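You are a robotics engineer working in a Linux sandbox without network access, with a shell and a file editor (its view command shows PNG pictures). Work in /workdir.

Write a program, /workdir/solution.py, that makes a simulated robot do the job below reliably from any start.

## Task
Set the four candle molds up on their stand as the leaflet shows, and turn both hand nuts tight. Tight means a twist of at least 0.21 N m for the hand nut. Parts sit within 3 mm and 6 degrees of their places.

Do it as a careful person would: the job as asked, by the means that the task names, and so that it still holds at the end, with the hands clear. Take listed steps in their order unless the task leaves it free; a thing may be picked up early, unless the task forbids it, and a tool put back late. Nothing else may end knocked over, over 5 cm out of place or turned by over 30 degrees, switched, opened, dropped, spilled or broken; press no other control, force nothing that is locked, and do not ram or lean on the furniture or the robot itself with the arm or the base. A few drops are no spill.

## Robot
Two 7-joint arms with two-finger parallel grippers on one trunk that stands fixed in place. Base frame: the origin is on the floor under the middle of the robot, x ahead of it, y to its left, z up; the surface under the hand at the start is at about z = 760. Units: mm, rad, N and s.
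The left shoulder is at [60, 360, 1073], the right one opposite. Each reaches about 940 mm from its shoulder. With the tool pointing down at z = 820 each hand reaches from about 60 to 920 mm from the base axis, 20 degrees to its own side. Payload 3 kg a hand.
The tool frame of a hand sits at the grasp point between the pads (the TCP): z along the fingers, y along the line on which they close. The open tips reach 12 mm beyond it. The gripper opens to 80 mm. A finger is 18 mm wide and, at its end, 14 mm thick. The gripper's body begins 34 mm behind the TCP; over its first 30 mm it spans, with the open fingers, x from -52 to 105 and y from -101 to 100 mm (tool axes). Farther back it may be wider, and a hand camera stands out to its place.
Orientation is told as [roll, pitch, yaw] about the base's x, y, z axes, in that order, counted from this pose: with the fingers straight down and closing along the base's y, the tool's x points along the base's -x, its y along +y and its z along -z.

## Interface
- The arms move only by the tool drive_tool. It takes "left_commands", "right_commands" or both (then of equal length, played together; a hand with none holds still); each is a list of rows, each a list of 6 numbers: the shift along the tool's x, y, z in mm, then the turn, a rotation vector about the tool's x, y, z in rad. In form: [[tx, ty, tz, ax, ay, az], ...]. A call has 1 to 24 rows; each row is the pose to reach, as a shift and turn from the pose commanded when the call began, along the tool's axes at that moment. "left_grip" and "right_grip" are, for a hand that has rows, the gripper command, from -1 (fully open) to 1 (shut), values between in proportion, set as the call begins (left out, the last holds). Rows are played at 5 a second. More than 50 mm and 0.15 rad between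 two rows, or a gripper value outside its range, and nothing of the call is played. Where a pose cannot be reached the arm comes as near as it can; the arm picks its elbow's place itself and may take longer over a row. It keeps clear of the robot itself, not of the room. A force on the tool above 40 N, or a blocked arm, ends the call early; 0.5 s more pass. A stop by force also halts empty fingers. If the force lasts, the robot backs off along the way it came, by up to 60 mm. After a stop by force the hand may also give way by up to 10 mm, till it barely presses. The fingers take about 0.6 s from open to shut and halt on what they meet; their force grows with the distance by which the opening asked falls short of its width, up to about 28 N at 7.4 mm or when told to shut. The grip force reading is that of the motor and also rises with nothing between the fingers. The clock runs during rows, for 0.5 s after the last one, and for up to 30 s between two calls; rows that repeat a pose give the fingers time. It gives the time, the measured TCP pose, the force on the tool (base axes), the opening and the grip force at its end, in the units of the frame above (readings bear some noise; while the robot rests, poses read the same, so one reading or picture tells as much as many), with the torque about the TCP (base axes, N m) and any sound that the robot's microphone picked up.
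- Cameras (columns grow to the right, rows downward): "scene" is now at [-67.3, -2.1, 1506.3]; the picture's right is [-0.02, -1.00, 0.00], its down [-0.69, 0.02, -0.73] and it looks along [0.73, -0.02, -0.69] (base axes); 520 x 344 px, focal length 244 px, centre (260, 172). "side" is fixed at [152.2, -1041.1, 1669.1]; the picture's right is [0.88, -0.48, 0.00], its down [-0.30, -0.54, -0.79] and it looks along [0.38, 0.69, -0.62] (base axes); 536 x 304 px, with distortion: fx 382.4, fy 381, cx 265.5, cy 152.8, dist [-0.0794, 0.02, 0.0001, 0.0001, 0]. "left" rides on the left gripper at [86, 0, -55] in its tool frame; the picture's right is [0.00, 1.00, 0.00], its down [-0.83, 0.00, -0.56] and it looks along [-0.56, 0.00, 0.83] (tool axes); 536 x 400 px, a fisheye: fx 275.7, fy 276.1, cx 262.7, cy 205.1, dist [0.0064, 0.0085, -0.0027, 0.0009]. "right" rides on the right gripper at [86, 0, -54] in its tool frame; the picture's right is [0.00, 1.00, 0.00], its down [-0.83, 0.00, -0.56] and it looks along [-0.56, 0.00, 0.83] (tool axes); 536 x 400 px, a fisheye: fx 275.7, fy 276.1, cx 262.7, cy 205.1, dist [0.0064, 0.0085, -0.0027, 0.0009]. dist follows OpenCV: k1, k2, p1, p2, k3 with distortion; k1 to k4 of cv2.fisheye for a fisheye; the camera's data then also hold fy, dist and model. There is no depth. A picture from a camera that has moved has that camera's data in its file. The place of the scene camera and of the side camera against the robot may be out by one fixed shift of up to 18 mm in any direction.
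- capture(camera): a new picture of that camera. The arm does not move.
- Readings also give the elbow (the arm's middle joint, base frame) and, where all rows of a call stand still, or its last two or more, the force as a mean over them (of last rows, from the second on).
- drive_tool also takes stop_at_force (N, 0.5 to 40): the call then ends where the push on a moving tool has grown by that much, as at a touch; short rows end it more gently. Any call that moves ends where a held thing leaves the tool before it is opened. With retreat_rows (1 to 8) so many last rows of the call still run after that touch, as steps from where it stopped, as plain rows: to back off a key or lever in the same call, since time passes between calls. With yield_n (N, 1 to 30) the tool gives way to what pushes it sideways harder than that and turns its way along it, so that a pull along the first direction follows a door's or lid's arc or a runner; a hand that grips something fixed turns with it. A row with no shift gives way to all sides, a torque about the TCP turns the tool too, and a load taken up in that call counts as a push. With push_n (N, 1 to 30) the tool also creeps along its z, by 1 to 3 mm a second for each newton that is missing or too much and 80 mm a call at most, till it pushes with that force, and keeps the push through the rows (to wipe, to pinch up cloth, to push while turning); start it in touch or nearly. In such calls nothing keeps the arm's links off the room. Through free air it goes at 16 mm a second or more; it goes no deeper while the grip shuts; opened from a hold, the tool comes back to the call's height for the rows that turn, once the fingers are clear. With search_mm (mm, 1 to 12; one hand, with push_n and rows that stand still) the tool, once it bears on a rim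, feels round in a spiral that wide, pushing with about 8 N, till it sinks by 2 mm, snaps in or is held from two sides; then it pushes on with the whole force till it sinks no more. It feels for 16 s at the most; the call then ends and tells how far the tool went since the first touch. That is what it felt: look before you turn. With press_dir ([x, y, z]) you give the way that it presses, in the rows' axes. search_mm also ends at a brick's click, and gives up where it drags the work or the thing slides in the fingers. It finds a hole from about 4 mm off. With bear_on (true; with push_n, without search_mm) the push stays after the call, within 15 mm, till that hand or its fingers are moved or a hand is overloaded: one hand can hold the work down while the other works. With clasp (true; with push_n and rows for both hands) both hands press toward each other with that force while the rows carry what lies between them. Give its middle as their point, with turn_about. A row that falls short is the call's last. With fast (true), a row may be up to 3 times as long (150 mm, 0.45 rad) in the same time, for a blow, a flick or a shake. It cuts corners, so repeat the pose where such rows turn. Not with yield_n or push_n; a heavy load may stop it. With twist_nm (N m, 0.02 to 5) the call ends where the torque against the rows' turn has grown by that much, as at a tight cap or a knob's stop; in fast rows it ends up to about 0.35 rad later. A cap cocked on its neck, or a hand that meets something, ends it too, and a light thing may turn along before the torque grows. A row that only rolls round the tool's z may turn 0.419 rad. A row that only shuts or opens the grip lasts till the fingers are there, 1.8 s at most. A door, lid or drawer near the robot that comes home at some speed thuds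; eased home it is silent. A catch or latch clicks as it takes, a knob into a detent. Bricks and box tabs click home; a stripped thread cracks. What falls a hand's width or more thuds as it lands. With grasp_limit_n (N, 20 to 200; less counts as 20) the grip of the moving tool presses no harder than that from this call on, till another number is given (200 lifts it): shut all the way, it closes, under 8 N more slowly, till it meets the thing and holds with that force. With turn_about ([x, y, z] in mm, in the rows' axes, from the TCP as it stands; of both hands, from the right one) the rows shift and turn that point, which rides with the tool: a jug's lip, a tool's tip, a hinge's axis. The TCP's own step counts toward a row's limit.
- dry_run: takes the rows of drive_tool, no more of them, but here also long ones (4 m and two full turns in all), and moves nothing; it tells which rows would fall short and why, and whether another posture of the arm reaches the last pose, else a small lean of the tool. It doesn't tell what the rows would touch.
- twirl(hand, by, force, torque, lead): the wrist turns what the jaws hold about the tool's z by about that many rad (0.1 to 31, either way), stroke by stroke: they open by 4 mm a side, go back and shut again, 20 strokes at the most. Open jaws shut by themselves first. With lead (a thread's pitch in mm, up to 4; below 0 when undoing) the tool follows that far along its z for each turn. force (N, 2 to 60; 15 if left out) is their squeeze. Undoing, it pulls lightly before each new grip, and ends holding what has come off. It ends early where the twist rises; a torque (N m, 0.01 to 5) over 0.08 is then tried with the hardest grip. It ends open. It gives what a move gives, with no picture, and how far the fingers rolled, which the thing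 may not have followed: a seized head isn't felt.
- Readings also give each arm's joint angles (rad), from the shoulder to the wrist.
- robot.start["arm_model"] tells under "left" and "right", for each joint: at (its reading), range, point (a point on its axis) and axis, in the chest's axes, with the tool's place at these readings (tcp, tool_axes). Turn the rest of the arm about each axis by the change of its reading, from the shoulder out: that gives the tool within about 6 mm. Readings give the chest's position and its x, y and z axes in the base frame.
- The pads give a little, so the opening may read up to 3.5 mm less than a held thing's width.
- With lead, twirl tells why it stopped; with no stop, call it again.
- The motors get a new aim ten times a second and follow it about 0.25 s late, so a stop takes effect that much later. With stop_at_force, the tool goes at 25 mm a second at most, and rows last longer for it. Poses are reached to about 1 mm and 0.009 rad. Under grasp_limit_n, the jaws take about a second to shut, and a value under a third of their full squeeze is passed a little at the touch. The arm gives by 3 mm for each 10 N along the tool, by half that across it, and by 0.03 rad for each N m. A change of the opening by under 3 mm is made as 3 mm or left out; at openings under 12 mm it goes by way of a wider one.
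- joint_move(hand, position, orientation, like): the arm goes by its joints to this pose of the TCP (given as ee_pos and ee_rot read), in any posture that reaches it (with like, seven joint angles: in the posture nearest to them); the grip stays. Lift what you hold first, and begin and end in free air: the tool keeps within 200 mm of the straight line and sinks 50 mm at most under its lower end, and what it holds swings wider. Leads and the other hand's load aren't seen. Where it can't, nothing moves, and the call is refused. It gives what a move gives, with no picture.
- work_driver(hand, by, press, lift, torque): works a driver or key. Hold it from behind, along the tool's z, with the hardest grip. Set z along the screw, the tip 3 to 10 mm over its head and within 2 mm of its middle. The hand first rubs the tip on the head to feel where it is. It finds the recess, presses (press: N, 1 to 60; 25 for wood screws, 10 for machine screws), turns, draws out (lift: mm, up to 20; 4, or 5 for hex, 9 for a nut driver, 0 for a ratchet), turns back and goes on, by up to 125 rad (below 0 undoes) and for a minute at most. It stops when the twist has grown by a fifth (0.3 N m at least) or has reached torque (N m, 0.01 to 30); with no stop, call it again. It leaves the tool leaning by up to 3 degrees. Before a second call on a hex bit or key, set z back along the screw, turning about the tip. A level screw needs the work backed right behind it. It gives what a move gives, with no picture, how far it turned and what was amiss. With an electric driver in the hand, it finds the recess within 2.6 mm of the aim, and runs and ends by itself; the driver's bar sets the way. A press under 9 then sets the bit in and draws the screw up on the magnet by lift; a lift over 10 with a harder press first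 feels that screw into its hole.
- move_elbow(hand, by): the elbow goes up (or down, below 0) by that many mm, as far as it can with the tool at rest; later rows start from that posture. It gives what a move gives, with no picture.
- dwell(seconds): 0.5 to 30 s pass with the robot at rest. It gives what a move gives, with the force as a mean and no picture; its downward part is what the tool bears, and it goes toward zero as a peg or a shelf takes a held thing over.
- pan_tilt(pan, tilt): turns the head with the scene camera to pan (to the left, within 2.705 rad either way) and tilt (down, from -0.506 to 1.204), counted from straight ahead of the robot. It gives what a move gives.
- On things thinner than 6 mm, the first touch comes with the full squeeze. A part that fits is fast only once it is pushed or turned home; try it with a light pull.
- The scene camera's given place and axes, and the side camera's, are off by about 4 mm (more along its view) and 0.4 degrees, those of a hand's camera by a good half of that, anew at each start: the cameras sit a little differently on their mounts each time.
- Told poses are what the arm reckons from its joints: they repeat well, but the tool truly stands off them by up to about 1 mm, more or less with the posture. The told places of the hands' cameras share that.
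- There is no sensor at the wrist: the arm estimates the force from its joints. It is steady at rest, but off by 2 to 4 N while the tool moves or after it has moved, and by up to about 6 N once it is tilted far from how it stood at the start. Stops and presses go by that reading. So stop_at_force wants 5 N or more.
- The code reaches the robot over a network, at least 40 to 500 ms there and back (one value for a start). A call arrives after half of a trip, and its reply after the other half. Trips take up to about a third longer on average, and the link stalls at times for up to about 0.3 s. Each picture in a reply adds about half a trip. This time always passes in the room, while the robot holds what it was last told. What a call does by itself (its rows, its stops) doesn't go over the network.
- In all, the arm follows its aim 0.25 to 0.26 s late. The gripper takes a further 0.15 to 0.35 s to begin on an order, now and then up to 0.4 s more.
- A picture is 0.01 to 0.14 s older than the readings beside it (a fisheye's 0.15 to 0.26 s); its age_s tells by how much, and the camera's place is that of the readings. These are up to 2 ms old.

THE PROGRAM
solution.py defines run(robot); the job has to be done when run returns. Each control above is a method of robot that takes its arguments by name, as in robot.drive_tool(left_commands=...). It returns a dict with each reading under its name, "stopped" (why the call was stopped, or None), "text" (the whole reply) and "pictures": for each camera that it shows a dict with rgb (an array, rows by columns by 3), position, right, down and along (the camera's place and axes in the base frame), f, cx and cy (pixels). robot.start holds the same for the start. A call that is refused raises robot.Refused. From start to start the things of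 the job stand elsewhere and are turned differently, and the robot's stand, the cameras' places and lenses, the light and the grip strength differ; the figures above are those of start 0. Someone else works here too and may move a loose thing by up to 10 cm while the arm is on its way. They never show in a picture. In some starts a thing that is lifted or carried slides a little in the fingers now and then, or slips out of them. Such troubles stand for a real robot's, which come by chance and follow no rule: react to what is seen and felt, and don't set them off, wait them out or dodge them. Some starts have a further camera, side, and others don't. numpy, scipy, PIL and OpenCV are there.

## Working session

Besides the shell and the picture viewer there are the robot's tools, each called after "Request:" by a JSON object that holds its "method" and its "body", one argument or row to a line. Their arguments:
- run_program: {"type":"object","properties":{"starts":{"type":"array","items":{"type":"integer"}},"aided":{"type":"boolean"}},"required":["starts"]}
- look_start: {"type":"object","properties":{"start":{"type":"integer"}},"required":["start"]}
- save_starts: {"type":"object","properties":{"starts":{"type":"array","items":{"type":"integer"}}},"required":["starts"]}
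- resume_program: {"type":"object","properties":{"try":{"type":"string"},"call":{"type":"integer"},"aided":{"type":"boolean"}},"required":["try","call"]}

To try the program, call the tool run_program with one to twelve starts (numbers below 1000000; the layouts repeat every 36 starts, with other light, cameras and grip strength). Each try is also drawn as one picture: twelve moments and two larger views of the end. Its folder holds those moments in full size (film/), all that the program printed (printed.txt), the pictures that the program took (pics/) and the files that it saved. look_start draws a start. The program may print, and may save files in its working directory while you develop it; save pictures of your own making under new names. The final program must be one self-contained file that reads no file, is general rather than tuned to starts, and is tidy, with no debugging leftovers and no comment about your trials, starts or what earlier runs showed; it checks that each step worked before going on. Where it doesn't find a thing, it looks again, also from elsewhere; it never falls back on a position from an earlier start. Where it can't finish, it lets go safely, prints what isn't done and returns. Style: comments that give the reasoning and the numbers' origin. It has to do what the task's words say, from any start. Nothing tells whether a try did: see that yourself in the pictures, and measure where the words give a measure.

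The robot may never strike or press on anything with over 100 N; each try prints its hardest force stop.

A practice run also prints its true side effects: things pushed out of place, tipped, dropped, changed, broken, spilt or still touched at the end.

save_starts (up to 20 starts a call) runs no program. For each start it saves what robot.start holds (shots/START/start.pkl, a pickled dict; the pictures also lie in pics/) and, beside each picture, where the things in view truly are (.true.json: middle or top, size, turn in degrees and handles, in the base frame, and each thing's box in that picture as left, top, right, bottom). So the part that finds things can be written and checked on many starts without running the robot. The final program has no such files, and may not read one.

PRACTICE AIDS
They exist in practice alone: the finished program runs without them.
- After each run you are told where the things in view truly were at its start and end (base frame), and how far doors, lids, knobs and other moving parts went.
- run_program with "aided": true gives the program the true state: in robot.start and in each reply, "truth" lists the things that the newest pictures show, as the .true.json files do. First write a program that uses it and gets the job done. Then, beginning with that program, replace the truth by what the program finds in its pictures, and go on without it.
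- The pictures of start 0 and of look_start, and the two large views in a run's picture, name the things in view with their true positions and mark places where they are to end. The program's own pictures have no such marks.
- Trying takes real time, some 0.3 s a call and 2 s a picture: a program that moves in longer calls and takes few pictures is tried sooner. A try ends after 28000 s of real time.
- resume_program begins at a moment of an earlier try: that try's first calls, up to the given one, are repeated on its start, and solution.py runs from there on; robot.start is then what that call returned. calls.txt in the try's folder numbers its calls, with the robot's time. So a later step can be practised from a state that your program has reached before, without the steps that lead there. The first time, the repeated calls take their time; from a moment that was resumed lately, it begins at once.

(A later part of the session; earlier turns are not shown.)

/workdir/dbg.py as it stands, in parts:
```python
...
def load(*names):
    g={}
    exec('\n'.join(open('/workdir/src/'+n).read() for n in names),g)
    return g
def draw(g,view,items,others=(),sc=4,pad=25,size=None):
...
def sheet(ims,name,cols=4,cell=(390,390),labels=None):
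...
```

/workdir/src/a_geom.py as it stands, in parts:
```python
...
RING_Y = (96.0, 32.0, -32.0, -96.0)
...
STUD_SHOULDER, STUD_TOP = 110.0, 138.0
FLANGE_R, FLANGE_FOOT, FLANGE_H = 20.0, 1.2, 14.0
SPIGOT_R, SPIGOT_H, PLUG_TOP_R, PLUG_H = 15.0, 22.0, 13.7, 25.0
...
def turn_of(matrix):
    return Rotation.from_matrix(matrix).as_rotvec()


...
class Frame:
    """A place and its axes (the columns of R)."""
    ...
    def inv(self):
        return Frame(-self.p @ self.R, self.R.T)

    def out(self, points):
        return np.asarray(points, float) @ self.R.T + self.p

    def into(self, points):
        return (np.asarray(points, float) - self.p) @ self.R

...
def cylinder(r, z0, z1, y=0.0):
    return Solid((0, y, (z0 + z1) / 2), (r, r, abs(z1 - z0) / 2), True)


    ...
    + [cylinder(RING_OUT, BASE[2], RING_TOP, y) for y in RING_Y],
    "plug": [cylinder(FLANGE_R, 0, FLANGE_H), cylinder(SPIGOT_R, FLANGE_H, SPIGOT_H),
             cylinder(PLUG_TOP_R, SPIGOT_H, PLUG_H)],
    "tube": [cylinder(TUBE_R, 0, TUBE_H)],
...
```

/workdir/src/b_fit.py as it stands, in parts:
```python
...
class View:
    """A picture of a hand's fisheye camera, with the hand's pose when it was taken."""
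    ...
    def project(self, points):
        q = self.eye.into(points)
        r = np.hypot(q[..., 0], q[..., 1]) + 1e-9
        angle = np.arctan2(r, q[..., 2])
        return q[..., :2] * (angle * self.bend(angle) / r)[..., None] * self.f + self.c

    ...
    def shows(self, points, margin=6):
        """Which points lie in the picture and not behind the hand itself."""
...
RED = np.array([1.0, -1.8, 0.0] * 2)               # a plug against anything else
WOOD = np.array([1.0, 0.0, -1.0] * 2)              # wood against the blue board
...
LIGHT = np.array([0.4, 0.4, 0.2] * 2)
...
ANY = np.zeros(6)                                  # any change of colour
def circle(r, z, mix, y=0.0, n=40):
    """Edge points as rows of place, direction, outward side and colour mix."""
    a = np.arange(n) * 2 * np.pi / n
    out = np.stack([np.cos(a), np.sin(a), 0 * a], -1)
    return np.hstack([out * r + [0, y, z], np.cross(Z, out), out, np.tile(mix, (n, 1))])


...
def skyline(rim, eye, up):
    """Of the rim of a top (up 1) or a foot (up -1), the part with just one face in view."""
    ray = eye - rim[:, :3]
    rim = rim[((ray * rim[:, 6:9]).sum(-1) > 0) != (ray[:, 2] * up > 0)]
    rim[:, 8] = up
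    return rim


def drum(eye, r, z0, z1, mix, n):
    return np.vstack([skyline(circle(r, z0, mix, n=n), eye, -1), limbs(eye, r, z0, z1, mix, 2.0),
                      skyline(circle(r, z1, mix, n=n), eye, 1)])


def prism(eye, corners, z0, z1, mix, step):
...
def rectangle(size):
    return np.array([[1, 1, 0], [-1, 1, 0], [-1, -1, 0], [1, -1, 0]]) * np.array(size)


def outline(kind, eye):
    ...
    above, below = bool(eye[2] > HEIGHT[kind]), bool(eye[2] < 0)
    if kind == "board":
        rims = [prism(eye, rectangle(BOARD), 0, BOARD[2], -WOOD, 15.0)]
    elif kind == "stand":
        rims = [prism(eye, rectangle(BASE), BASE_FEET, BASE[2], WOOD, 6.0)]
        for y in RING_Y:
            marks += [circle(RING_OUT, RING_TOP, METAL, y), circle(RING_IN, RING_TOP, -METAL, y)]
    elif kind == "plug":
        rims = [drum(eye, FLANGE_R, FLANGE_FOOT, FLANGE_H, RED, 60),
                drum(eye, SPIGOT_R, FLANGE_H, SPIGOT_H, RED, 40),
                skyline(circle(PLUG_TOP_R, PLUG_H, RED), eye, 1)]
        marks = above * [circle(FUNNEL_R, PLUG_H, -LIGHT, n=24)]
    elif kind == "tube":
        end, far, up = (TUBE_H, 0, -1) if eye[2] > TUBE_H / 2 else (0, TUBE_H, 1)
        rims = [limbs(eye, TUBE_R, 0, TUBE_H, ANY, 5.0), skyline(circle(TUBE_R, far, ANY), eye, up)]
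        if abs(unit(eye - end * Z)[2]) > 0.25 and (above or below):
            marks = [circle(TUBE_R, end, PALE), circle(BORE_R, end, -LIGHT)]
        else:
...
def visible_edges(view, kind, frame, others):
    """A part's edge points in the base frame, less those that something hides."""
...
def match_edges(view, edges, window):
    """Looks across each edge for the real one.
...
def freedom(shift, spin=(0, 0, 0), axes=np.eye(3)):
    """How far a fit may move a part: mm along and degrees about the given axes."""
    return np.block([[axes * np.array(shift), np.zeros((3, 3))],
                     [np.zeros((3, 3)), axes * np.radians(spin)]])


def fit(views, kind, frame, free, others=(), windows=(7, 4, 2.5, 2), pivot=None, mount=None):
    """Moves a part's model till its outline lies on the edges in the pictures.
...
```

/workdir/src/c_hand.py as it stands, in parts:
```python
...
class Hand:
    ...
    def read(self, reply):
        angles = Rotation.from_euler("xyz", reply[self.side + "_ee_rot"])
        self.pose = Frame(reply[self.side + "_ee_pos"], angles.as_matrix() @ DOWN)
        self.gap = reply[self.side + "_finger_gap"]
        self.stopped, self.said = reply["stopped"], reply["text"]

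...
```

View /workdir/v/b.png

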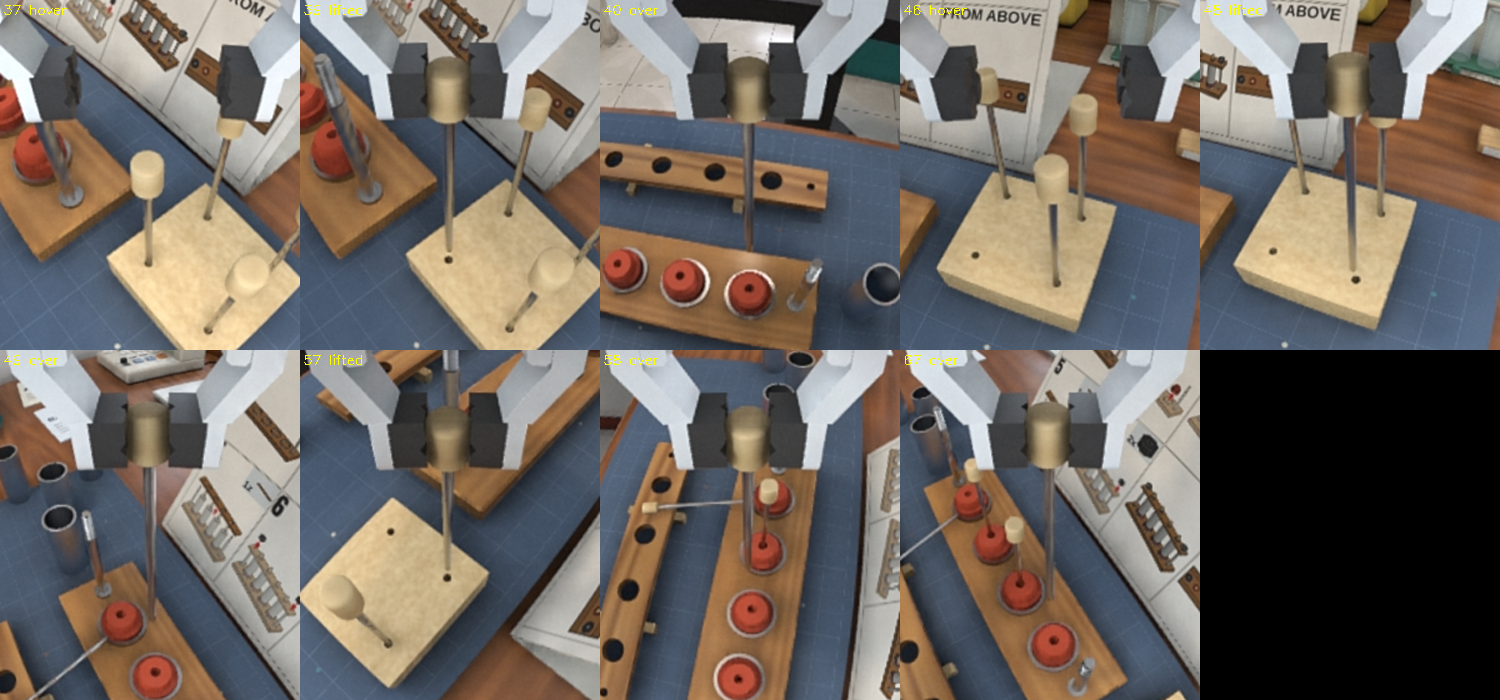

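View /workdir/v/a.png

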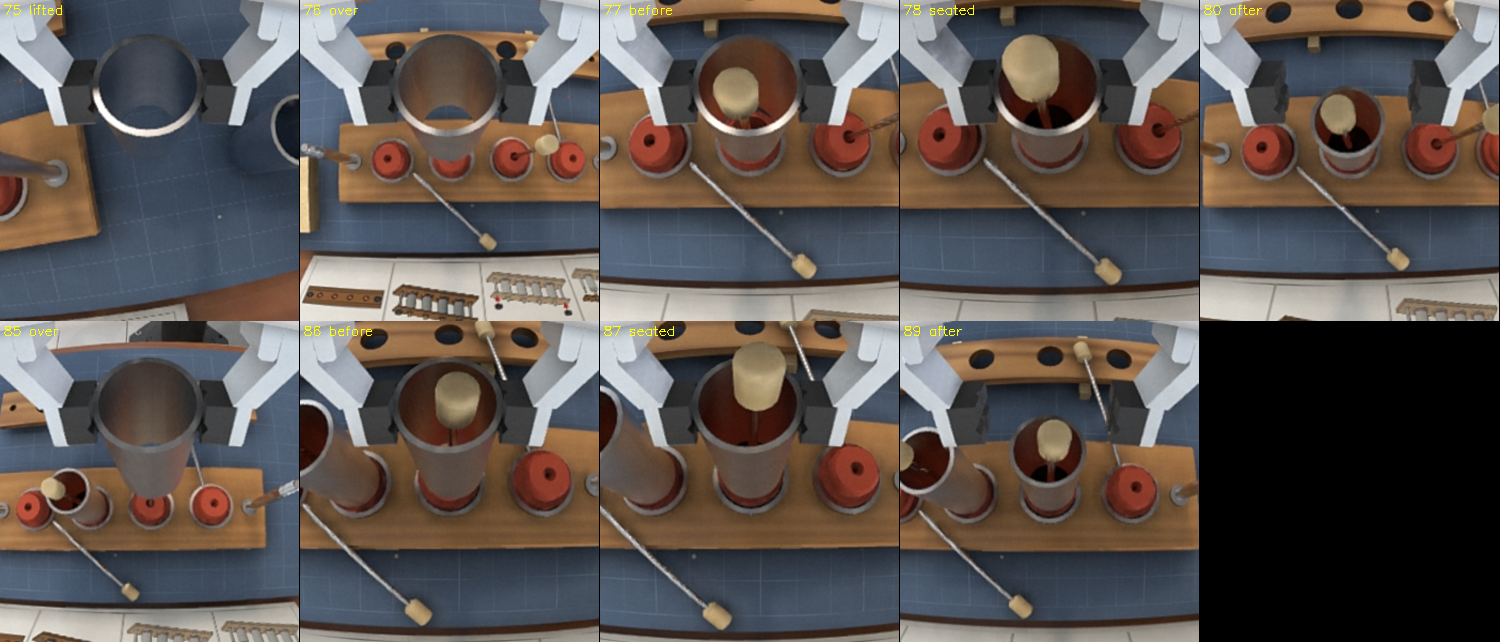

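```bash
cd /workdir && cat > t11.py <<'E'
from dbg import *
import sys,time
np.set_printoptions(precision=2,suppress=True,linewidth=200)
g=load('a_geom.py','b_fit.py','c_hand.py','d_find.py','e_plan.py'); globals().update(g)
S=pickle.load(open('runs/012_start1/shots.pkl','rb'))
V=[View(s,Frame(*s['tcp']),s['gap'],Frame()) for s in S]
C=[v.tool.inv()@v.told for v in V]
A=np.vstack([np.hstack([np.eye(3),v.tool.R.T]) for v in V]); sol=np.linalg.lstsq(A,np.hstack([c.p for c in C]),rcond=None)[0]
print('cam,bias',sol,'resid',np.std(A@sol-np.hstack([c.p for c in C])))
cam=Frame(sol[:3],Rotation.from_matrix([c.R for c in C]).mean().as_matrix())
for v in V: v.tool=v.told@cam.inv()
f=fit([V[i] for i in(4,8,9,13,17,22,26,31,35,36,49,58)],'stand',Frame([800,-160,772]),freedom((.3,.3,.3),(0,0,1)),mount=Frame(),windows=(8,6,4,2.5,2,2))
print(f.frame.p,f.frame.yaw,f.score,f.mount.p,np.degrees(turn_of(f.mount.R)))
for v in V: v.eye=v.told@f.mount
st=f.frame
if __name__=='__main__':
  f2=fit([V[i] for i in(4,8,9,13,17,22,26,31,35,36,49,58)],'stand',Frame([800,-160,772]),freedom((6,6,6),(0,0,1)),mount=Frame(),windows=(8,6,4,2.5,2,2)); print('free',f2.frame.p,f2.mount.p)
  for y in RING_Y:
    q=fit([V[i] for i in(35,36,40,44,45,49,58,67)],'plug',st@Frame([0,y,20]),freedom((3,3,3)),[('stand',st)]); print('plug',st.into(q.frame.p),q.score,q.count)
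  ims=[]
  for n in range(10):
    kind=(['plug']*4+['pin']*4+['tube']*2)[n]; i=9*n
    fr=Frame([[578,-40,772],[601,63,772],[720,55,772],[720,130,772],[812,-373,776],[812,-428,776],[861,-373,776],[858,-428,776],[788,45,772],[806,119,772]][n])
    oth=[('board',Frame([740,-160,760]))]
    q=fit(V[i:i+2],kind,fr,freedom((4,4,.5),(2,2,0) if kind=='pin' else (0,0,0)),oth,windows=(9,6,4,2.5,2))
    held=V[i+2].tool.inv()@q.frame
    print(kind,'pre',q.frame.p,'tilt %.1f'%q.frame.tilt,'%.2f/%d'%(q.score,q.count),'held',held.p)
    for j in(3,4,5,6):
        v=V[i+j]; o=''
        for free in(freedom((1.5,1.5,.5),(1.5,1.5,0)),freedom((4,4,4),(4,4,0))):
            r=fit([v],kind,v.tool@held,free,windows=(7,4,2.5,2),pivot={'plug':22,'pin':115,'tube':75}[kind]); h=v.tool.inv()@r.frame
            o+='   %s tilt %.1f %.2f/%d'%(h.p-held.p,r.frame.tilt,r.score,r.count)
        print('    ',S[i+j]['tag'],o)
        if j==5: ims.append(draw(g,v,[(kind,r.frame)],pad=10))
  sheet(ims,'v/a.png',5,(300,420))
E
python3 t11.py
```

```text
cam,bias [ 85.63  -0.01 -54.53  -0.29  -0.7    0.37] resid 0.19405676493794574
[ 799.57 -160.48  772.04] 0.00865755296274549 0.8500347141865309 [-1.16 -0.53  2.45] [-0.01 -0.2   0.01]
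free [ 799.33 -160.68  773.5 ] [-1.02 -0.01  1.08]
plug [-0.73 94.92 19.65] 0.8977695167286245 538
plug [-0.64 30.74 19.57] 0.9450980392156862 510
plug [  0.26 -32.76  19.57] 0.9738317757009346 535
plug [  0.46 -96.58  21.34] 0.9827586206896551 522
plug pre [577.59 -40.32 771.96] tilt 0.0 0.96/189 held [-3.6  -0.28 28.79]
     lifted    [-0.68  2.08 -0.06] tilt 3.2 0.39/56   [-8.41  0.92  4.98] tilt 2.3 0.72/54
     over    [-0.61 -1.32  0.15] tilt 3.0 0.61/54   [-7.95  0.33  4.38] tilt 2.7 0.83/54
     before    [-0.18 -0.7   0.12] tilt 1.8 0.63/54   [-7.25  0.48  3.97] tilt 2.3 0.74/54
     seated    [0.41 0.88 0.02] tilt 0.9 0.68/57   [ 1.45  1.24 -0.49] tilt 2.5 0.78/54
plug pre [600.52  62.94 771.85] tilt 0.0 0.98/185 held [ 0.11  1.14 27.57]
     lifted    [-0.25  1.12  0.13] tilt 1.5 0.46/54   [-9.95 -0.77  5.8 ] tilt 2.9 0.91/53
     over    [ 0.27 -0.35  0.07] tilt 0.9 0.66/53   [-5.9   0.09  3.47] tilt 2.7 0.84/51
     before    [ 0.26 -0.84  0.09] tilt 0.5 0.57/53   [-4.61  0.49  2.76] tilt 3.3 0.80/51
     seated    [ 0.24 -0.93  0.01] tilt 0.5 0.81/54   [ 2.09 -0.18 -0.95] tilt 2.1 0.79/53
plug pre [719.31  54.52 772.05] tilt 0.0 0.98/198 held [-6.53 -1.08 29.65]
     lifted    [-0.79  0.32 -0.04] tilt 1.5 0.51/59   [-7.62  1.25  3.62] tilt 2.9 0.75/60
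     over    [-0.69 -0.4  -0.04] tilt 2.6 0.69/59   [-4.25  0.51  2.05] tilt 1.9 0.78/58
     before    [-0.3   0.84  0.01] tilt 0.3 0.53/60   [-5.4   0.34  2.61] tilt 2.6 0.81/59
     seated    [-0.71  0.56 -0.11] tilt 0.8 0.63/60   [-1.61  0.46  0.59] tilt 1.3 0.68/59
plug pre [719.2  129.13 772.08] tilt 0.0 0.98/195 held [-11.46   0.41  28.29]
     lifted    [0.07 0.83 0.29] tilt 1.6 0.43/65   [-4.97 -0.6   3.4 ] tilt 1.1 0.67/67
     over    [-0.01  0.42  0.28] tilt 0.9 0.51/65   [-2.4   1.11  2.08] tilt 2.9 0.75/63
     before    [-0.35  0.55  0.05] tilt 0.9 0.55/66   [-3.27  0.03  3.02] tilt 1.6 0.86/64
     seated    [ 0.78 -0.58  0.28] tilt 1.7 0.71/63   [ 1.06 -0.61  0.41] tilt 2.7 0.76/62
pin pre [ 813.82 -370.88  775.83] tilt 0.8 0.95/154 held [-15.18   1.17 117.78]
     lifted    [-0.11 -0.11 -0.01] tilt 0.9 0.84/64   [-1.   -0.08  1.22] tilt 0.7 0.81/64
     over    [ 0.12 -0.76 -0.07] tilt 0.4 0.86/64   [ 3.34 -0.68 -0.15] tilt 1.0 0.89/63
     before    [-0.03 -0.07 -0.02] tilt 0.8 0.75/63   [ 1.02 -0.06  0.58] tilt 0.9 0.75/63
     seated    [-0.55 -0.3  -0.13] tilt 0.6 0.81/64   [-0.47 -0.27  0.46] tilt 0.1 0.80/64
pin pre [ 815.34 -428.74  775.8 ] tilt 1.5 0.78/156 held [ -4.06  -3.88 118.81]
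     lifted    [1.39 2.54 0.2 ] tilt 1.0 0.86/63   [1.12 2.47 1.54] tilt 1.0 0.87/63
     over    [-0.66 -0.87 -0.12] tilt 2.7 0.51/63   [-4.48 -0.82  2.4 ] tilt 3.0 0.64/64
     before    [-0.53  3.46 -0.01] tilt 1.1 0.81/63   [ 3.93  2.81 -1.09] tilt 0.8 0.79/63
     seated    [0.04 0.18 0.04] tilt 1.3 0.48/73   [-1.33 -1.46 -0.08] tilt 3.8 0.45/65
pin pre [ 857.88 -372.76  775.98] tilt 2.9 0.95/150 held [-30.62   0.75 114.33]
     lifted    [-0.54  1.7  -0.15] tilt 2.6 0.67/67   [-5.92  1.36  0.04] tilt 3.9 0.66/62
     over    [-0.43 -3.21 -0.09] tilt 1.4 0.64/72   [-1.33 -3.27  0.16] tilt 1.6 0.68/72
     before    [-0.66  0.59 -0.17] tilt 2.4 0.67/72   [-6.35  0.24 -0.42] tilt 4.4 0.62/72
     seated    [-0.64  0.81 -0.18] tilt 2.2 0.60/72   [-13.28  -1.99  -0.76] tilt 6.5 0.56/73
pin pre [ 855.25 -428.95  775.99] tilt 1.0 0.56/154 held [-13.56   0.24 117.01]
     lifted    [ 1.47 -0.23  0.19] tilt 0.5 0.86/63   [ 3.67 -0.32  1.79] tilt 2.8 0.94/63
     over    [-0.49  0.26 -0.11] tilt 0.5 0.75/63   [ 0.28  0.17 -1.09] tilt 0.4 0.80/64
     before    [-1.05  0.6  -0.17] tilt 0.7 0.79/63   [-4.5   0.64  1.44] tilt 0.9 0.81/63
     seated    [-1.01  0.7  -0.15] tilt 0.7 0.84/63   [-3.96  0.73  1.69] tilt 0.7 0.89/63
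tube pre [787.46  44.31 772.41] tilt 0.0 0.89/250 held [-46.65   0.37  61.35]
     lifted    [-0.47  0.84 -0.68] tilt 1.0 0.64/115   [-1.81  2.18 -2.23] tilt 2.8 0.61/115
     over    [ 0.18  0.22 -0.32] tilt 0.4 0.77/115   [ 0.63  0.21 -0.85] tilt 0.4 0.84/116
     before    [-0.05  0.17 -0.1 ] tilt 0.4 0.84/115   [ 0.29  0.21 -0.37] tilt 0.4 0.83/115
     seated    [0.64 0.12 0.18] tilt 0.6 0.73/115   [ 1.15  0.12 -0.39] tilt 0.5 0.76/116
tube pre [805.4  118.35 772.17] tilt 0.0 0.78/254 held [-38.76  -1.48  67.27]
     lifted    [ 0.19  0.08 -0.52] tilt 1.2 0.77/115   [ 0.65  0.03 -1.01] tilt 1.3 0.85/114
     over    [ 0.19  0.1  -0.56] tilt 1.1 0.77/115   [ 0.54  0.09 -1.  ] tilt 1.2 0.83/115
     before    [ 0.22  0.18 -0.48] tilt 1.1 0.90/115   [ 0.57  0.15 -0.79] tilt 1.1 0.94/115
     seated    [-0.17  0.72 -0.49] tilt 0.8 0.83/115   [ 0.32  0.72 -1.12] tilt 0.8 0.85/115
```

View /workdir/v/a.png

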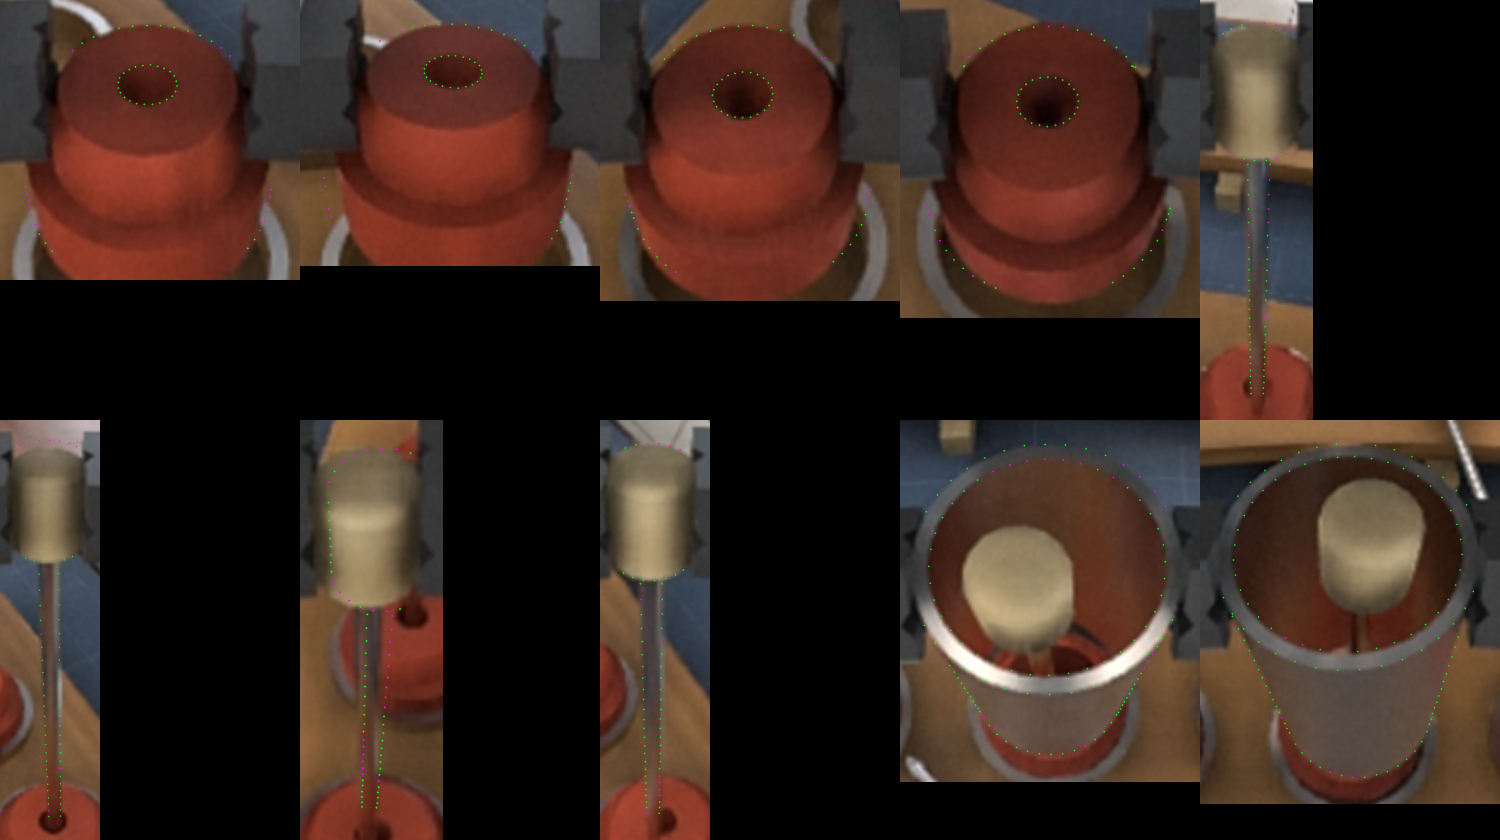

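```bash
cd /workdir && cat > t12.py <<'E'
from t11 import *
ims=[]
def ring(im,v,fr,r,z,sc,c=(0,255,0),n=48,xy=(0,0)):
    for p in v.project(fr.out(circle(r,z,ANY,n=n)[:,:3]+[*xy,0])): cv2.circle(im,tuple(int(round(a)) for a in (p+.5)*sc-.5),1,c,-1)
def crop(im,v,p,h,sc):
    c=((v.project(p)+.5)*sc).astype(int); return np.ascontiguousarray(im[max(0,c[1]-h):c[1]+h,max(0,c[0]-h):c[0]+h][::-1,::-1])
for n,(x,y) in enumerate(((578,-40),(601,63),(720,55))):
    i=9*n; q=fit(V[i:i+2],'plug',Frame([x,y,772]),freedom((4,4,.5)),windows=(9,6,4,2.5,2)).frame
    if n==2: continue
    for j,sc in((1,8),(2,5)):
        v=V[i+j]; im=cv2.resize(np.clip(v.rgb*1.5,0,255).astype(np.uint8),None,fx=sc,fy=sc,interpolation=cv2.INTER_CUBIC)
        for r,z,c in((20,14,(0,255,0)),(19,0,(255,255,0)),(15,14,(0,255,255)),(15,21,(0,255,255)),(13.5,25,(255,255,255)),(4,25,(255,255,255))): ring(im,v,q,r,z,sc,c)
        ims.append(crop(im,v,q.out(12*Z),350,sc))
sheet(ims,'v/a.png',2,(700,700))
E
python3 t12.py
```

```text
cam,bias [ 85.63  -0.01 -54.53  -0.29  -0.7    0.37] resid 0.19405676493794574
[ 799.57 -160.48  772.04] 0.00865755296274549 0.8500347141865309 [-1.16 -0.53  2.45] [-0.01 -0.2   0.01]
```

View /workdir/v/a.png

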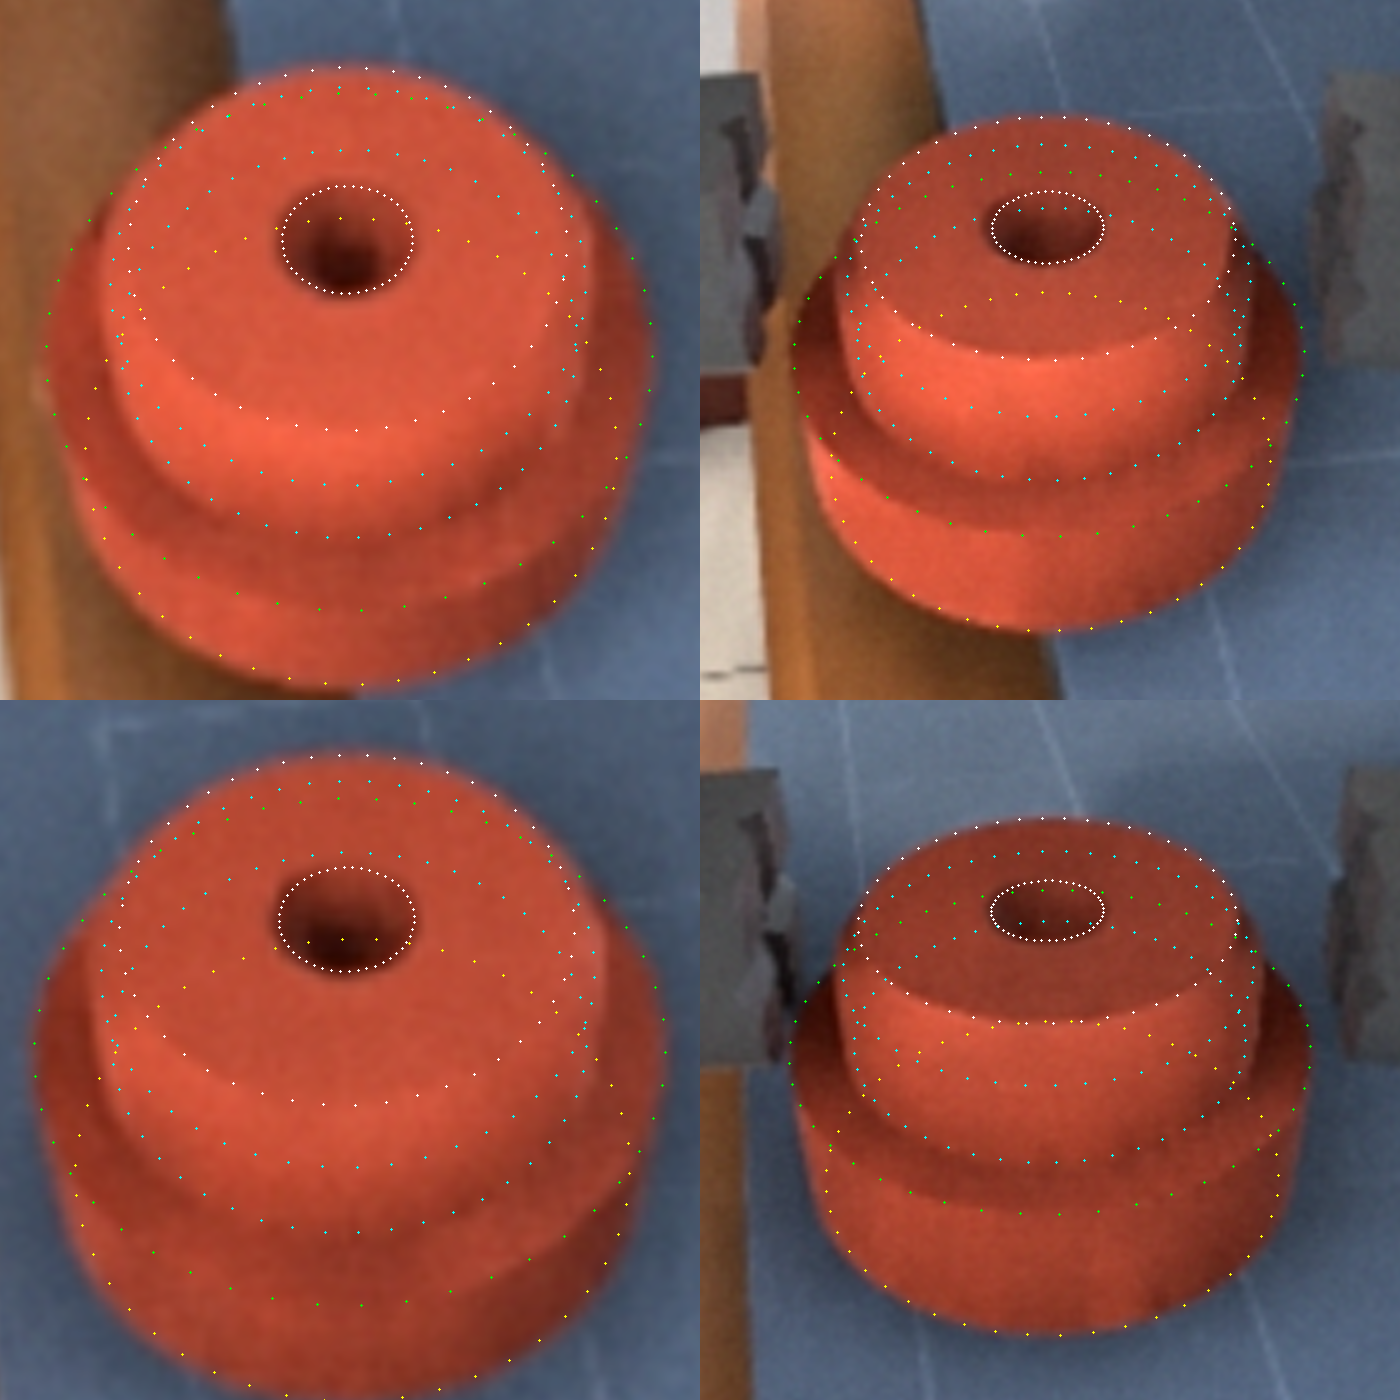

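```bash
cd /workdir && python3 - <<'E'
import re
p='src/a_geom.py'; s=open(p).read()
s=s.replace("FLANGE_R, FLANGE_FOOT, FLANGE_H = 20.0, 1.2, 14.0","FOOT_R, FLANGE_R, FLANGE_FOOT, FLANGE_H = 19.1, 20.0, 3.0, 14.0")
s=s.replace('''"plug": [cylinder(FLANGE_R, 0, FLANGE_H), cylinder(SPIGOT_R, FLANGE_H, SPIGOT_H),
             cylinder(PLUG_TOP_R, SPIGOT_H, PLUG_H)],''','''"plug": [cylinder(FLANGE_R, FLANGE_FOOT, FLANGE_H), cylinder(FOOT_R, 0, FLANGE_FOOT),
             cylinder(SPIGOT_R, FLANGE_H, SPIGOT_H), cylinder(PLUG_TOP_R, SPIGOT_H, PLUG_H)],''')
open(p,'w').write(s)
p='src/b_fit.py'; s=open(p).read()
s=s.replace('''        rims = [drum(eye, FLANGE_R, FLANGE_FOOT, FLANGE_H, RED, 60),
''','''        rims = [skyline(circle(FOOT_R, 0, RED, n=60), eye, -1),
                drum(eye, FLANGE_R, FLANGE_FOOT, FLANGE_H, RED, 60),
''')
open(p,'w').write(s)
E
cat > t12.py <<'E'
from t11 import *
ims=[]
for n,(x,y) in enumerate(((578,-40),(601,63),(720,55),(720,130))):
    i=9*n; q=fit(V[i:i+3],'plug',Frame([x,y,772]),freedom((4,4,.5)),windows=(9,6,4,2.5,2)); print(q.score); q=q.frame
    held=V[i+2].tool.inv()@q
    v=V[i+2]; e=visible_edges(v,'plug',q,[]); o,s,_=match_edges(v,e,3); l=q.into(e[:,:3]); r=np.hypot(l[:,0],l[:,1])
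    print('  resid',[(k,round(float(np.median(o[m])),2)) for k in sorted({(round(a,1),round(b) if b<3.1 or abs(b-14)<.1 or b>21.9 else 8) for a,b in zip(r,l[:,2])}) if (m:=(np.abs(r-k[0])<.06)&((np.abs(l[:,2]-k[1])<.1)|((k[1]==8)&(l[:,2]>3.1)&(l[:,2]<13.9)))).any()])
    for j in(3,4,5):
        v=V[i+j]; best=[]
        for sy in np.arange(.84,1.01,.02):
          for sx in(1,1.02,1.04,1.06):
            r=fit([v],'plug',v.tool@Frame(R=np.diag([sx,sy,1]))@Frame(held.p*[1/sx,0,1],held.R),freedom((1.5,1.5,.5),(1.5,1.5,0)),pivot=22)
            e=visible_edges(v,'plug',r.frame,[]); o,s,_=match_edges(v,e,3)
            best.append((np.mean(np.minimum(np.abs(o),1.5)),sy,sx,r))
        _,sy,sx,r=min(best,key=lambda b:b[0]); print('   ',j,round(_,2),sy,sx,v.gap,r.score,v.tool.into(r.frame.p)-held.p)
        if j==5: ims.append(draw(g,v,[('plug',r.frame)],pad=10))
b=Frame([740,-160,760])
for i in(37,46,57,66):
    v=V[i]; sc=4; im=cv2.resize(np.clip(v.rgb,0,255).astype(np.uint8),None,fx=sc,fy=sc,interpolation=cv2.INTER_CUBIC)
    pts=[circle(2.4,40,ANY,n=12)[:,:3]+[x,y,0] for x in(70,120) for y in(-214,-269)]+[prism(b.into(v.eye.p)-[97,-243,0],rectangle((44,50,0)),12,40,ANY,4.)[:,:3]+[97,-243,0]]
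    px=v.project(b.out(np.vstack(pts)))
    for p in px: cv2.circle(im,tuple(int(round(a)) for a in (p+.5)*sc-.5),1,(255,0,0),-1)
    lo=np.maximum(px.min(0)-12,0)*sc; hi=(px.max(0)+12)*sc; ims.append(np.ascontiguousarray(im[int(lo[1]):int(hi[1]),int(lo[0]):int(hi[0])][::-1,::-1]))
sheet(ims,'v/a.png',4,(400,400))
E
python3 t12.py
```

```text
cam,bias [ 85.63  -0.01 -54.53  -0.29  -0.7    0.37] resid 0.19405676493794574
[ 799.57 -160.48  772.04] 0.00865755296274549 0.8500347141865309 [-1.16 -0.53  2.45] [-0.01 -0.2   0.01]
0.93993993993994
  resid [((np.float64(4.2), 25), 0.18), ((np.float64(13.7), 25), -0.16), ((np.float64(15.0), 22), 0.87), ((np.float64(19.1), 0), 0.01), ((np.float64(20.0), 3), 0.41), ((np.float64(20.0), 8), -0.86), ((np.float64(20.0), 14), 0.15)]
    3 0.54 0.88 1 25.7 0.8928571428571429 [0.01 0.32 0.14]
    4 0.41 0.88 1 25.7 0.9882352941176471 [0.08 0.41 0.17]
    5 0.45 0.88 1 25.7 0.927710843373494 [-0.18  0.28  0.23]
0.9386503067484663
  resid [((np.float64(4.2), 25), 0.25), ((np.float64(13.7), 25), -0.16), ((np.float64(15.0), 22), 1.26), ((np.float64(19.1), 0), -0.25), ((np.float64(20.0), 3), 0.38), ((np.float64(20.0), 8), -0.3), ((np.float64(20.0), 14), 0.02)]
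    3 0.4 0.88 1 26.1 0.9411764705882353 [-0.09 -0.93  0.21]
    4 0.47 0.9 1 26.1 0.8313253012048193 [-0.46 -1.24  0.33]
    5 0.41 0.88 1 26.1 0.9404761904761905 [-0.2  -0.99  0.24]
0.9472049689440993
  resid [((np.float64(4.2), 25), 0.3), ((np.float64(13.7), 25), -0.01), ((np.float64(15.0), 22), 1.45), ((np.float64(19.1), 0), -0.02), ((np.float64(20.0), 3), 0.52), ((np.float64(20.0), 8), -0.19), ((np.float64(20.0), 14), 0.06)]
    3 0.35 0.88 1 26.1 0.9887640449438202 [ 0.11  1.07 -0.08]
    4 0.37 0.88 1 26.1 0.9772727272727273 [ 0.17  1.16 -0.1 ]
    5 0.45 0.9 1 26.1 0.9325842696629213 [-0.16  0.37 -0.04]
0.9430379746835443
  resid [((np.float64(4.2), 25), 0.26), ((np.float64(13.7), 25), -0.14), ((np.float64(15.0), 22), 1.32), ((np.float64(19.1), 0), 0.85), ((np.float64(20.0), 3), 0.7), ((np.float64(20.0), 8), -0.17), ((np.float64(20.0), 14), -0.11)]
    3 0.38 0.88 1.02 26.1 0.9555555555555556 [ 0.05 -0.31  0.14]
    4 0.41 0.88 1 26.1 0.9340659340659341 [ 0.43 -0.37  0.15]
    5 0.44 0.92 1 26.1 0.9090909090909091 [ 0.18 -0.2   0.21]
```

View /workdir/v/a.png

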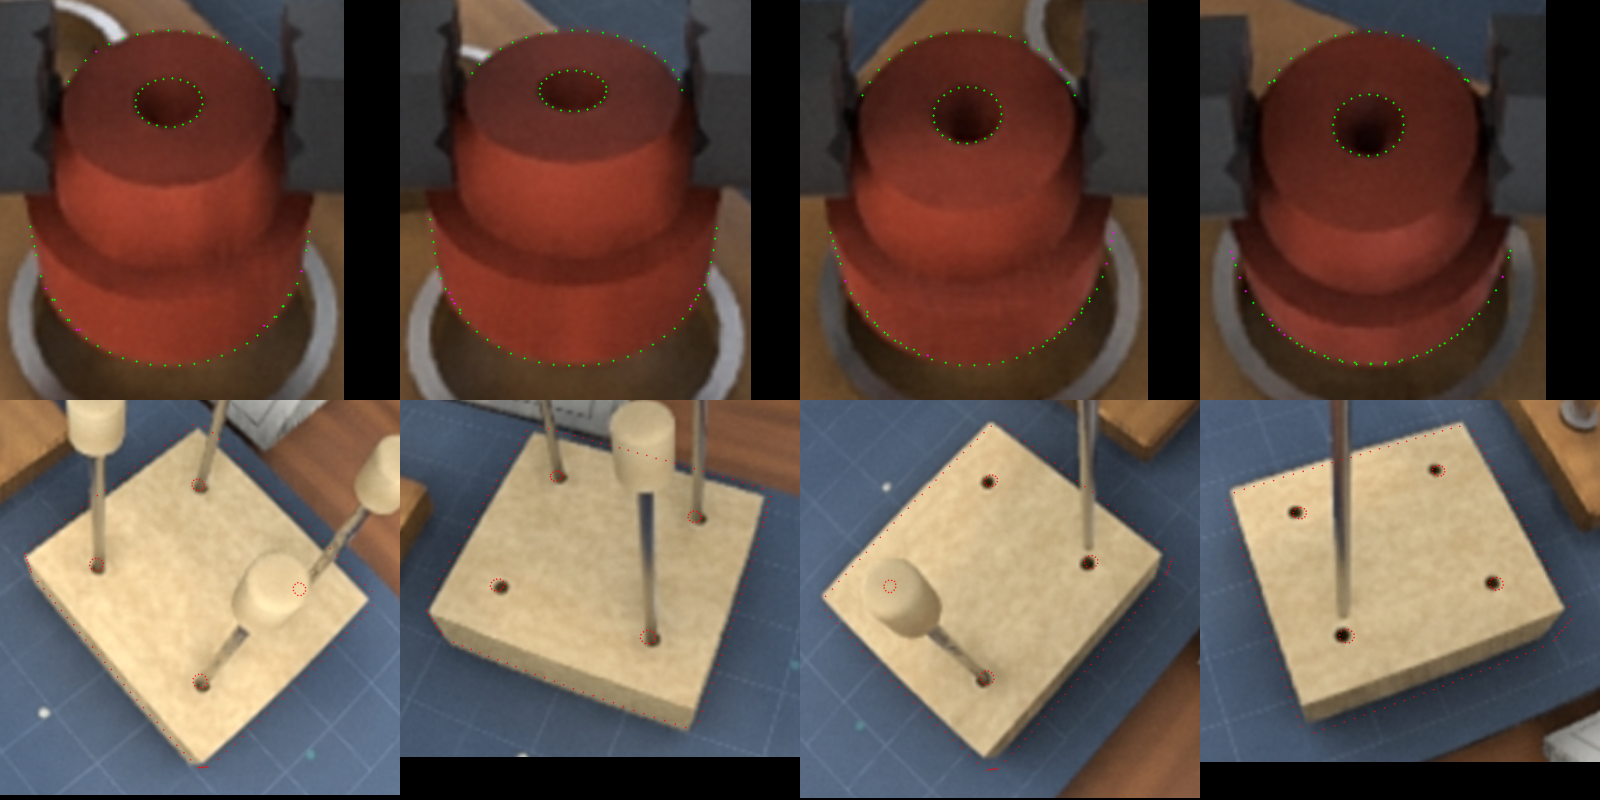

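```bash
cd /workdir && cat > t12.py <<'E'
from t11 import *
from scipy.optimize import minimize
b=Frame([739.6,-160.5,760]); vs=[V[i] for i in(36,37,39,45,46,48,54,55,57,63,64,66)]
def edges(v,p):
    x0,x1,y0,y1,z=p[:5]; c=np.array([(x0+x1)/2,(y0+y1)/2,0]); e=prism(b.into(v.eye.p)-c,rectangle(((x1-x0)/2,(y1-y0)/2,0)),12,z,WOOD,4.); e[:,:3]+=c; e[:,:3]=b.out(e[:,:3]); return e[v.shows(e[:,:3])]
p=np.array([50,140,-290,-195,40.])
for w in(8,5,3,2):
    J=[];O=[];W=[]
    for v in vs:
        e=edges(v,p); o,s,gain=match_edges(v,e,w); l=b.into(e[:,:3])
        J.append(np.stack([gain[:,0]*(abs(l[:,0]-p[0])<.01),gain[:,0]*(abs(l[:,0]-p[1])<.01),gain[:,1]*(abs(l[:,1]-p[2])<.01),gain[:,1]*(abs(l[:,1]-p[3])<.01),gain[:,2]*(abs(l[:,2]-p[4])<.01)],1)); O.append(o); W.append(s/(1+(o/w*2)**2))
    J,O,W=np.vstack(J),np.hstack(O),np.hstack(W); p=p+np.linalg.solve(J.T@(J*W[:,None])+np.eye(5),J.T@(O*W)); print(p)
for (x,y),idx in(((70,-215),(39,45,46,48,57,66)),((70,-270),(48,57,63,64,66)),((120,-215),(57,63,64,66)),((120,-270),(66,))):
    h=np.array([x,y,p[4]])
    for w in(3,2,2):
        J=[];O=[]
        for i in idx:
            e=circle(2.3,0,-LIGHT,n=16); e[:,:3]+=b.out(h); o,s,gain=match_edges(V[i],e,w); J.append(np.c_[gain[:,:2],(gain*e[:,6:9]).sum(1)]*s[:,None]); O.append(o*s)
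        d=np.linalg.lstsq(np.vstack(J),np.hstack(O),rcond=None)[0]; h[:2]+=d[:2]
    print(h,2.3+d[2])
E
python3 t12.py
```

```text
cam,bias [ 85.63  -0.01 -54.53  -0.29  -0.7    0.37] resid 0.19405676493794574
[ 799.57 -160.48  772.04] 0.00865755296274549 0.8500347141865309 [-1.16 -0.53  2.45] [-0.01 -0.2   0.01]
[  52.14  137.86 -290.1  -195.2    40.87]
[  52.13  137.81 -290.11 -195.17   40.8 ]
[  52.13  137.8  -290.11 -195.16   40.76]
[  52.12  137.8  -290.11 -195.16   40.76]
[  69.85 -215.35   40.76] 2.282103469442791
[  69.91 -270.12   40.76] 2.265822693620589
[ 119.97 -215.14   40.76] 2.288756554213994
[ 119.91 -269.84   40.76] 2.2752784706217315
```

```bash
cd /workdir && cat > t12.py <<'E'
from t11 import *
idx=(4,8,9,13,17,22,26,31,35,36,40,44,45,49,53,58,62,67,71,72,76,80,85,89)
def placed(i): return [('plug',Frame([800,-160+y,792])) for k,y in enumerate(RING_Y[::-1]) if i>9*k+4]+([('tube',Frame([800,-192,806]))] if i>76 else [])+([('tube',Frame([800,-128,811]))] if i>85 else [])
f=fit([V[i] for i in idx[:14]],'stand',Frame([800,-160,772]),freedom((6,6,6),(0,0,1)),mount=Frame(),windows=(8,6,4,2.5,2,2)); print('free',f.frame.p,f.mount.p)
for v in V: v.eye=v.told@f.mount
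st=f.frame
J=[];O=[]
for i in idx:
    v=V[i]; e=visible_edges(v,'stand',st,placed(i)); o,s,gain=match_edges(v,e,3); l=st.into(e[:,:3]); w=s/(1+o**2)
    ring=l[:,2]>26; out=e[:,6:9]*[1,1,0]; r=np.hypot(l[:,0],np.abs(l[:,1:2]-np.array(RING_Y)).min(1)); rad=(gain*out).sum(1)
    J.append(np.stack([rad*(~ring)*(abs(abs(l[:,0])-45)<.01),rad*(~ring)*(abs(abs(l[:,1])-160)<.01),gain[:,2]*(abs(l[:,2]-18)<.01),gain[:,2]*(abs(l[:,2]-5)<.01),rad*ring*(r<22),rad*ring*(r>22),gain[:,2]*ring,gain[:,0],gain[:,1]],1)*w[:,None]); O.append(o*w)
print('w,l,top,bottom,in,out,ringz,x,y',np.linalg.lstsq(np.vstack(J),np.hstack(O),rcond=None)[0])
for y in RING_Y:
    q=fit([V[i] for i in(35,36,40,44,45,49,58,67,72)],'plug',st@Frame([0,y,20]),freedom((3,3,3)),[('stand',st)]); print('plug',st.into(q.frame.p),q.frame.p[2],q.score,q.count)
for n,(x,y) in enumerate(((578,-40),(601,63),(720,55),(720,130))):
    i=9*n; q=fit(V[i:i+3],'plug',Frame([x,y,772]),freedom((4,4,4)),windows=(9,6,4,2.5,2)); print(q.frame.p,q.score)
print(fit([V[i] for i in (0,1,4,9,13,18,27,36,40,45,49,54,63,72,81)],'board',Frame([740,-160,760]),freedom((4,4,4),(0,0,1)),[('stand',st)]).frame.p)
E
python3 t12.py
```

```text
cam,bias [ 85.63  -0.01 -54.53  -0.29  -0.7    0.37] resid 0.19405676493794574
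[ 799.57 -160.48  772.04] 0.00865755296274549 0.8500347141865309 [-1.16 -0.53  2.45] [-0.01 -0.2   0.01]
free [ 799.27 -160.71  773.33] [-0.91  0.02  1.16]
w,l,top,bottom,in,out,ringz,x,y [ 0.04 -0.06  0.15 -0.58  0.05  0.03 -0.05 -0.    0.04]
plug [-0.54 94.96 19.47] 792.7967354431365 0.9125874125874126 572
plug [-0.56 30.91 19.31] 792.6315640936359 0.9683098591549296 568
plug [  0.39 -32.66  19.42] 792.7429937333912 0.9669421487603306 605
plug [  0.54 -96.44  21.15] 794.4803903424296 0.9507154213036566 629
[577.22 -40.85 773.73] 0.9429429429429429
[600.24  62.33 773.34] 0.9506172839506173
[719.69  54.   774.17] 0.9565217391304348
[719.4  129.03 773.56] 0.9552715654952076
[ 739.32 -160.58  760.65]
```

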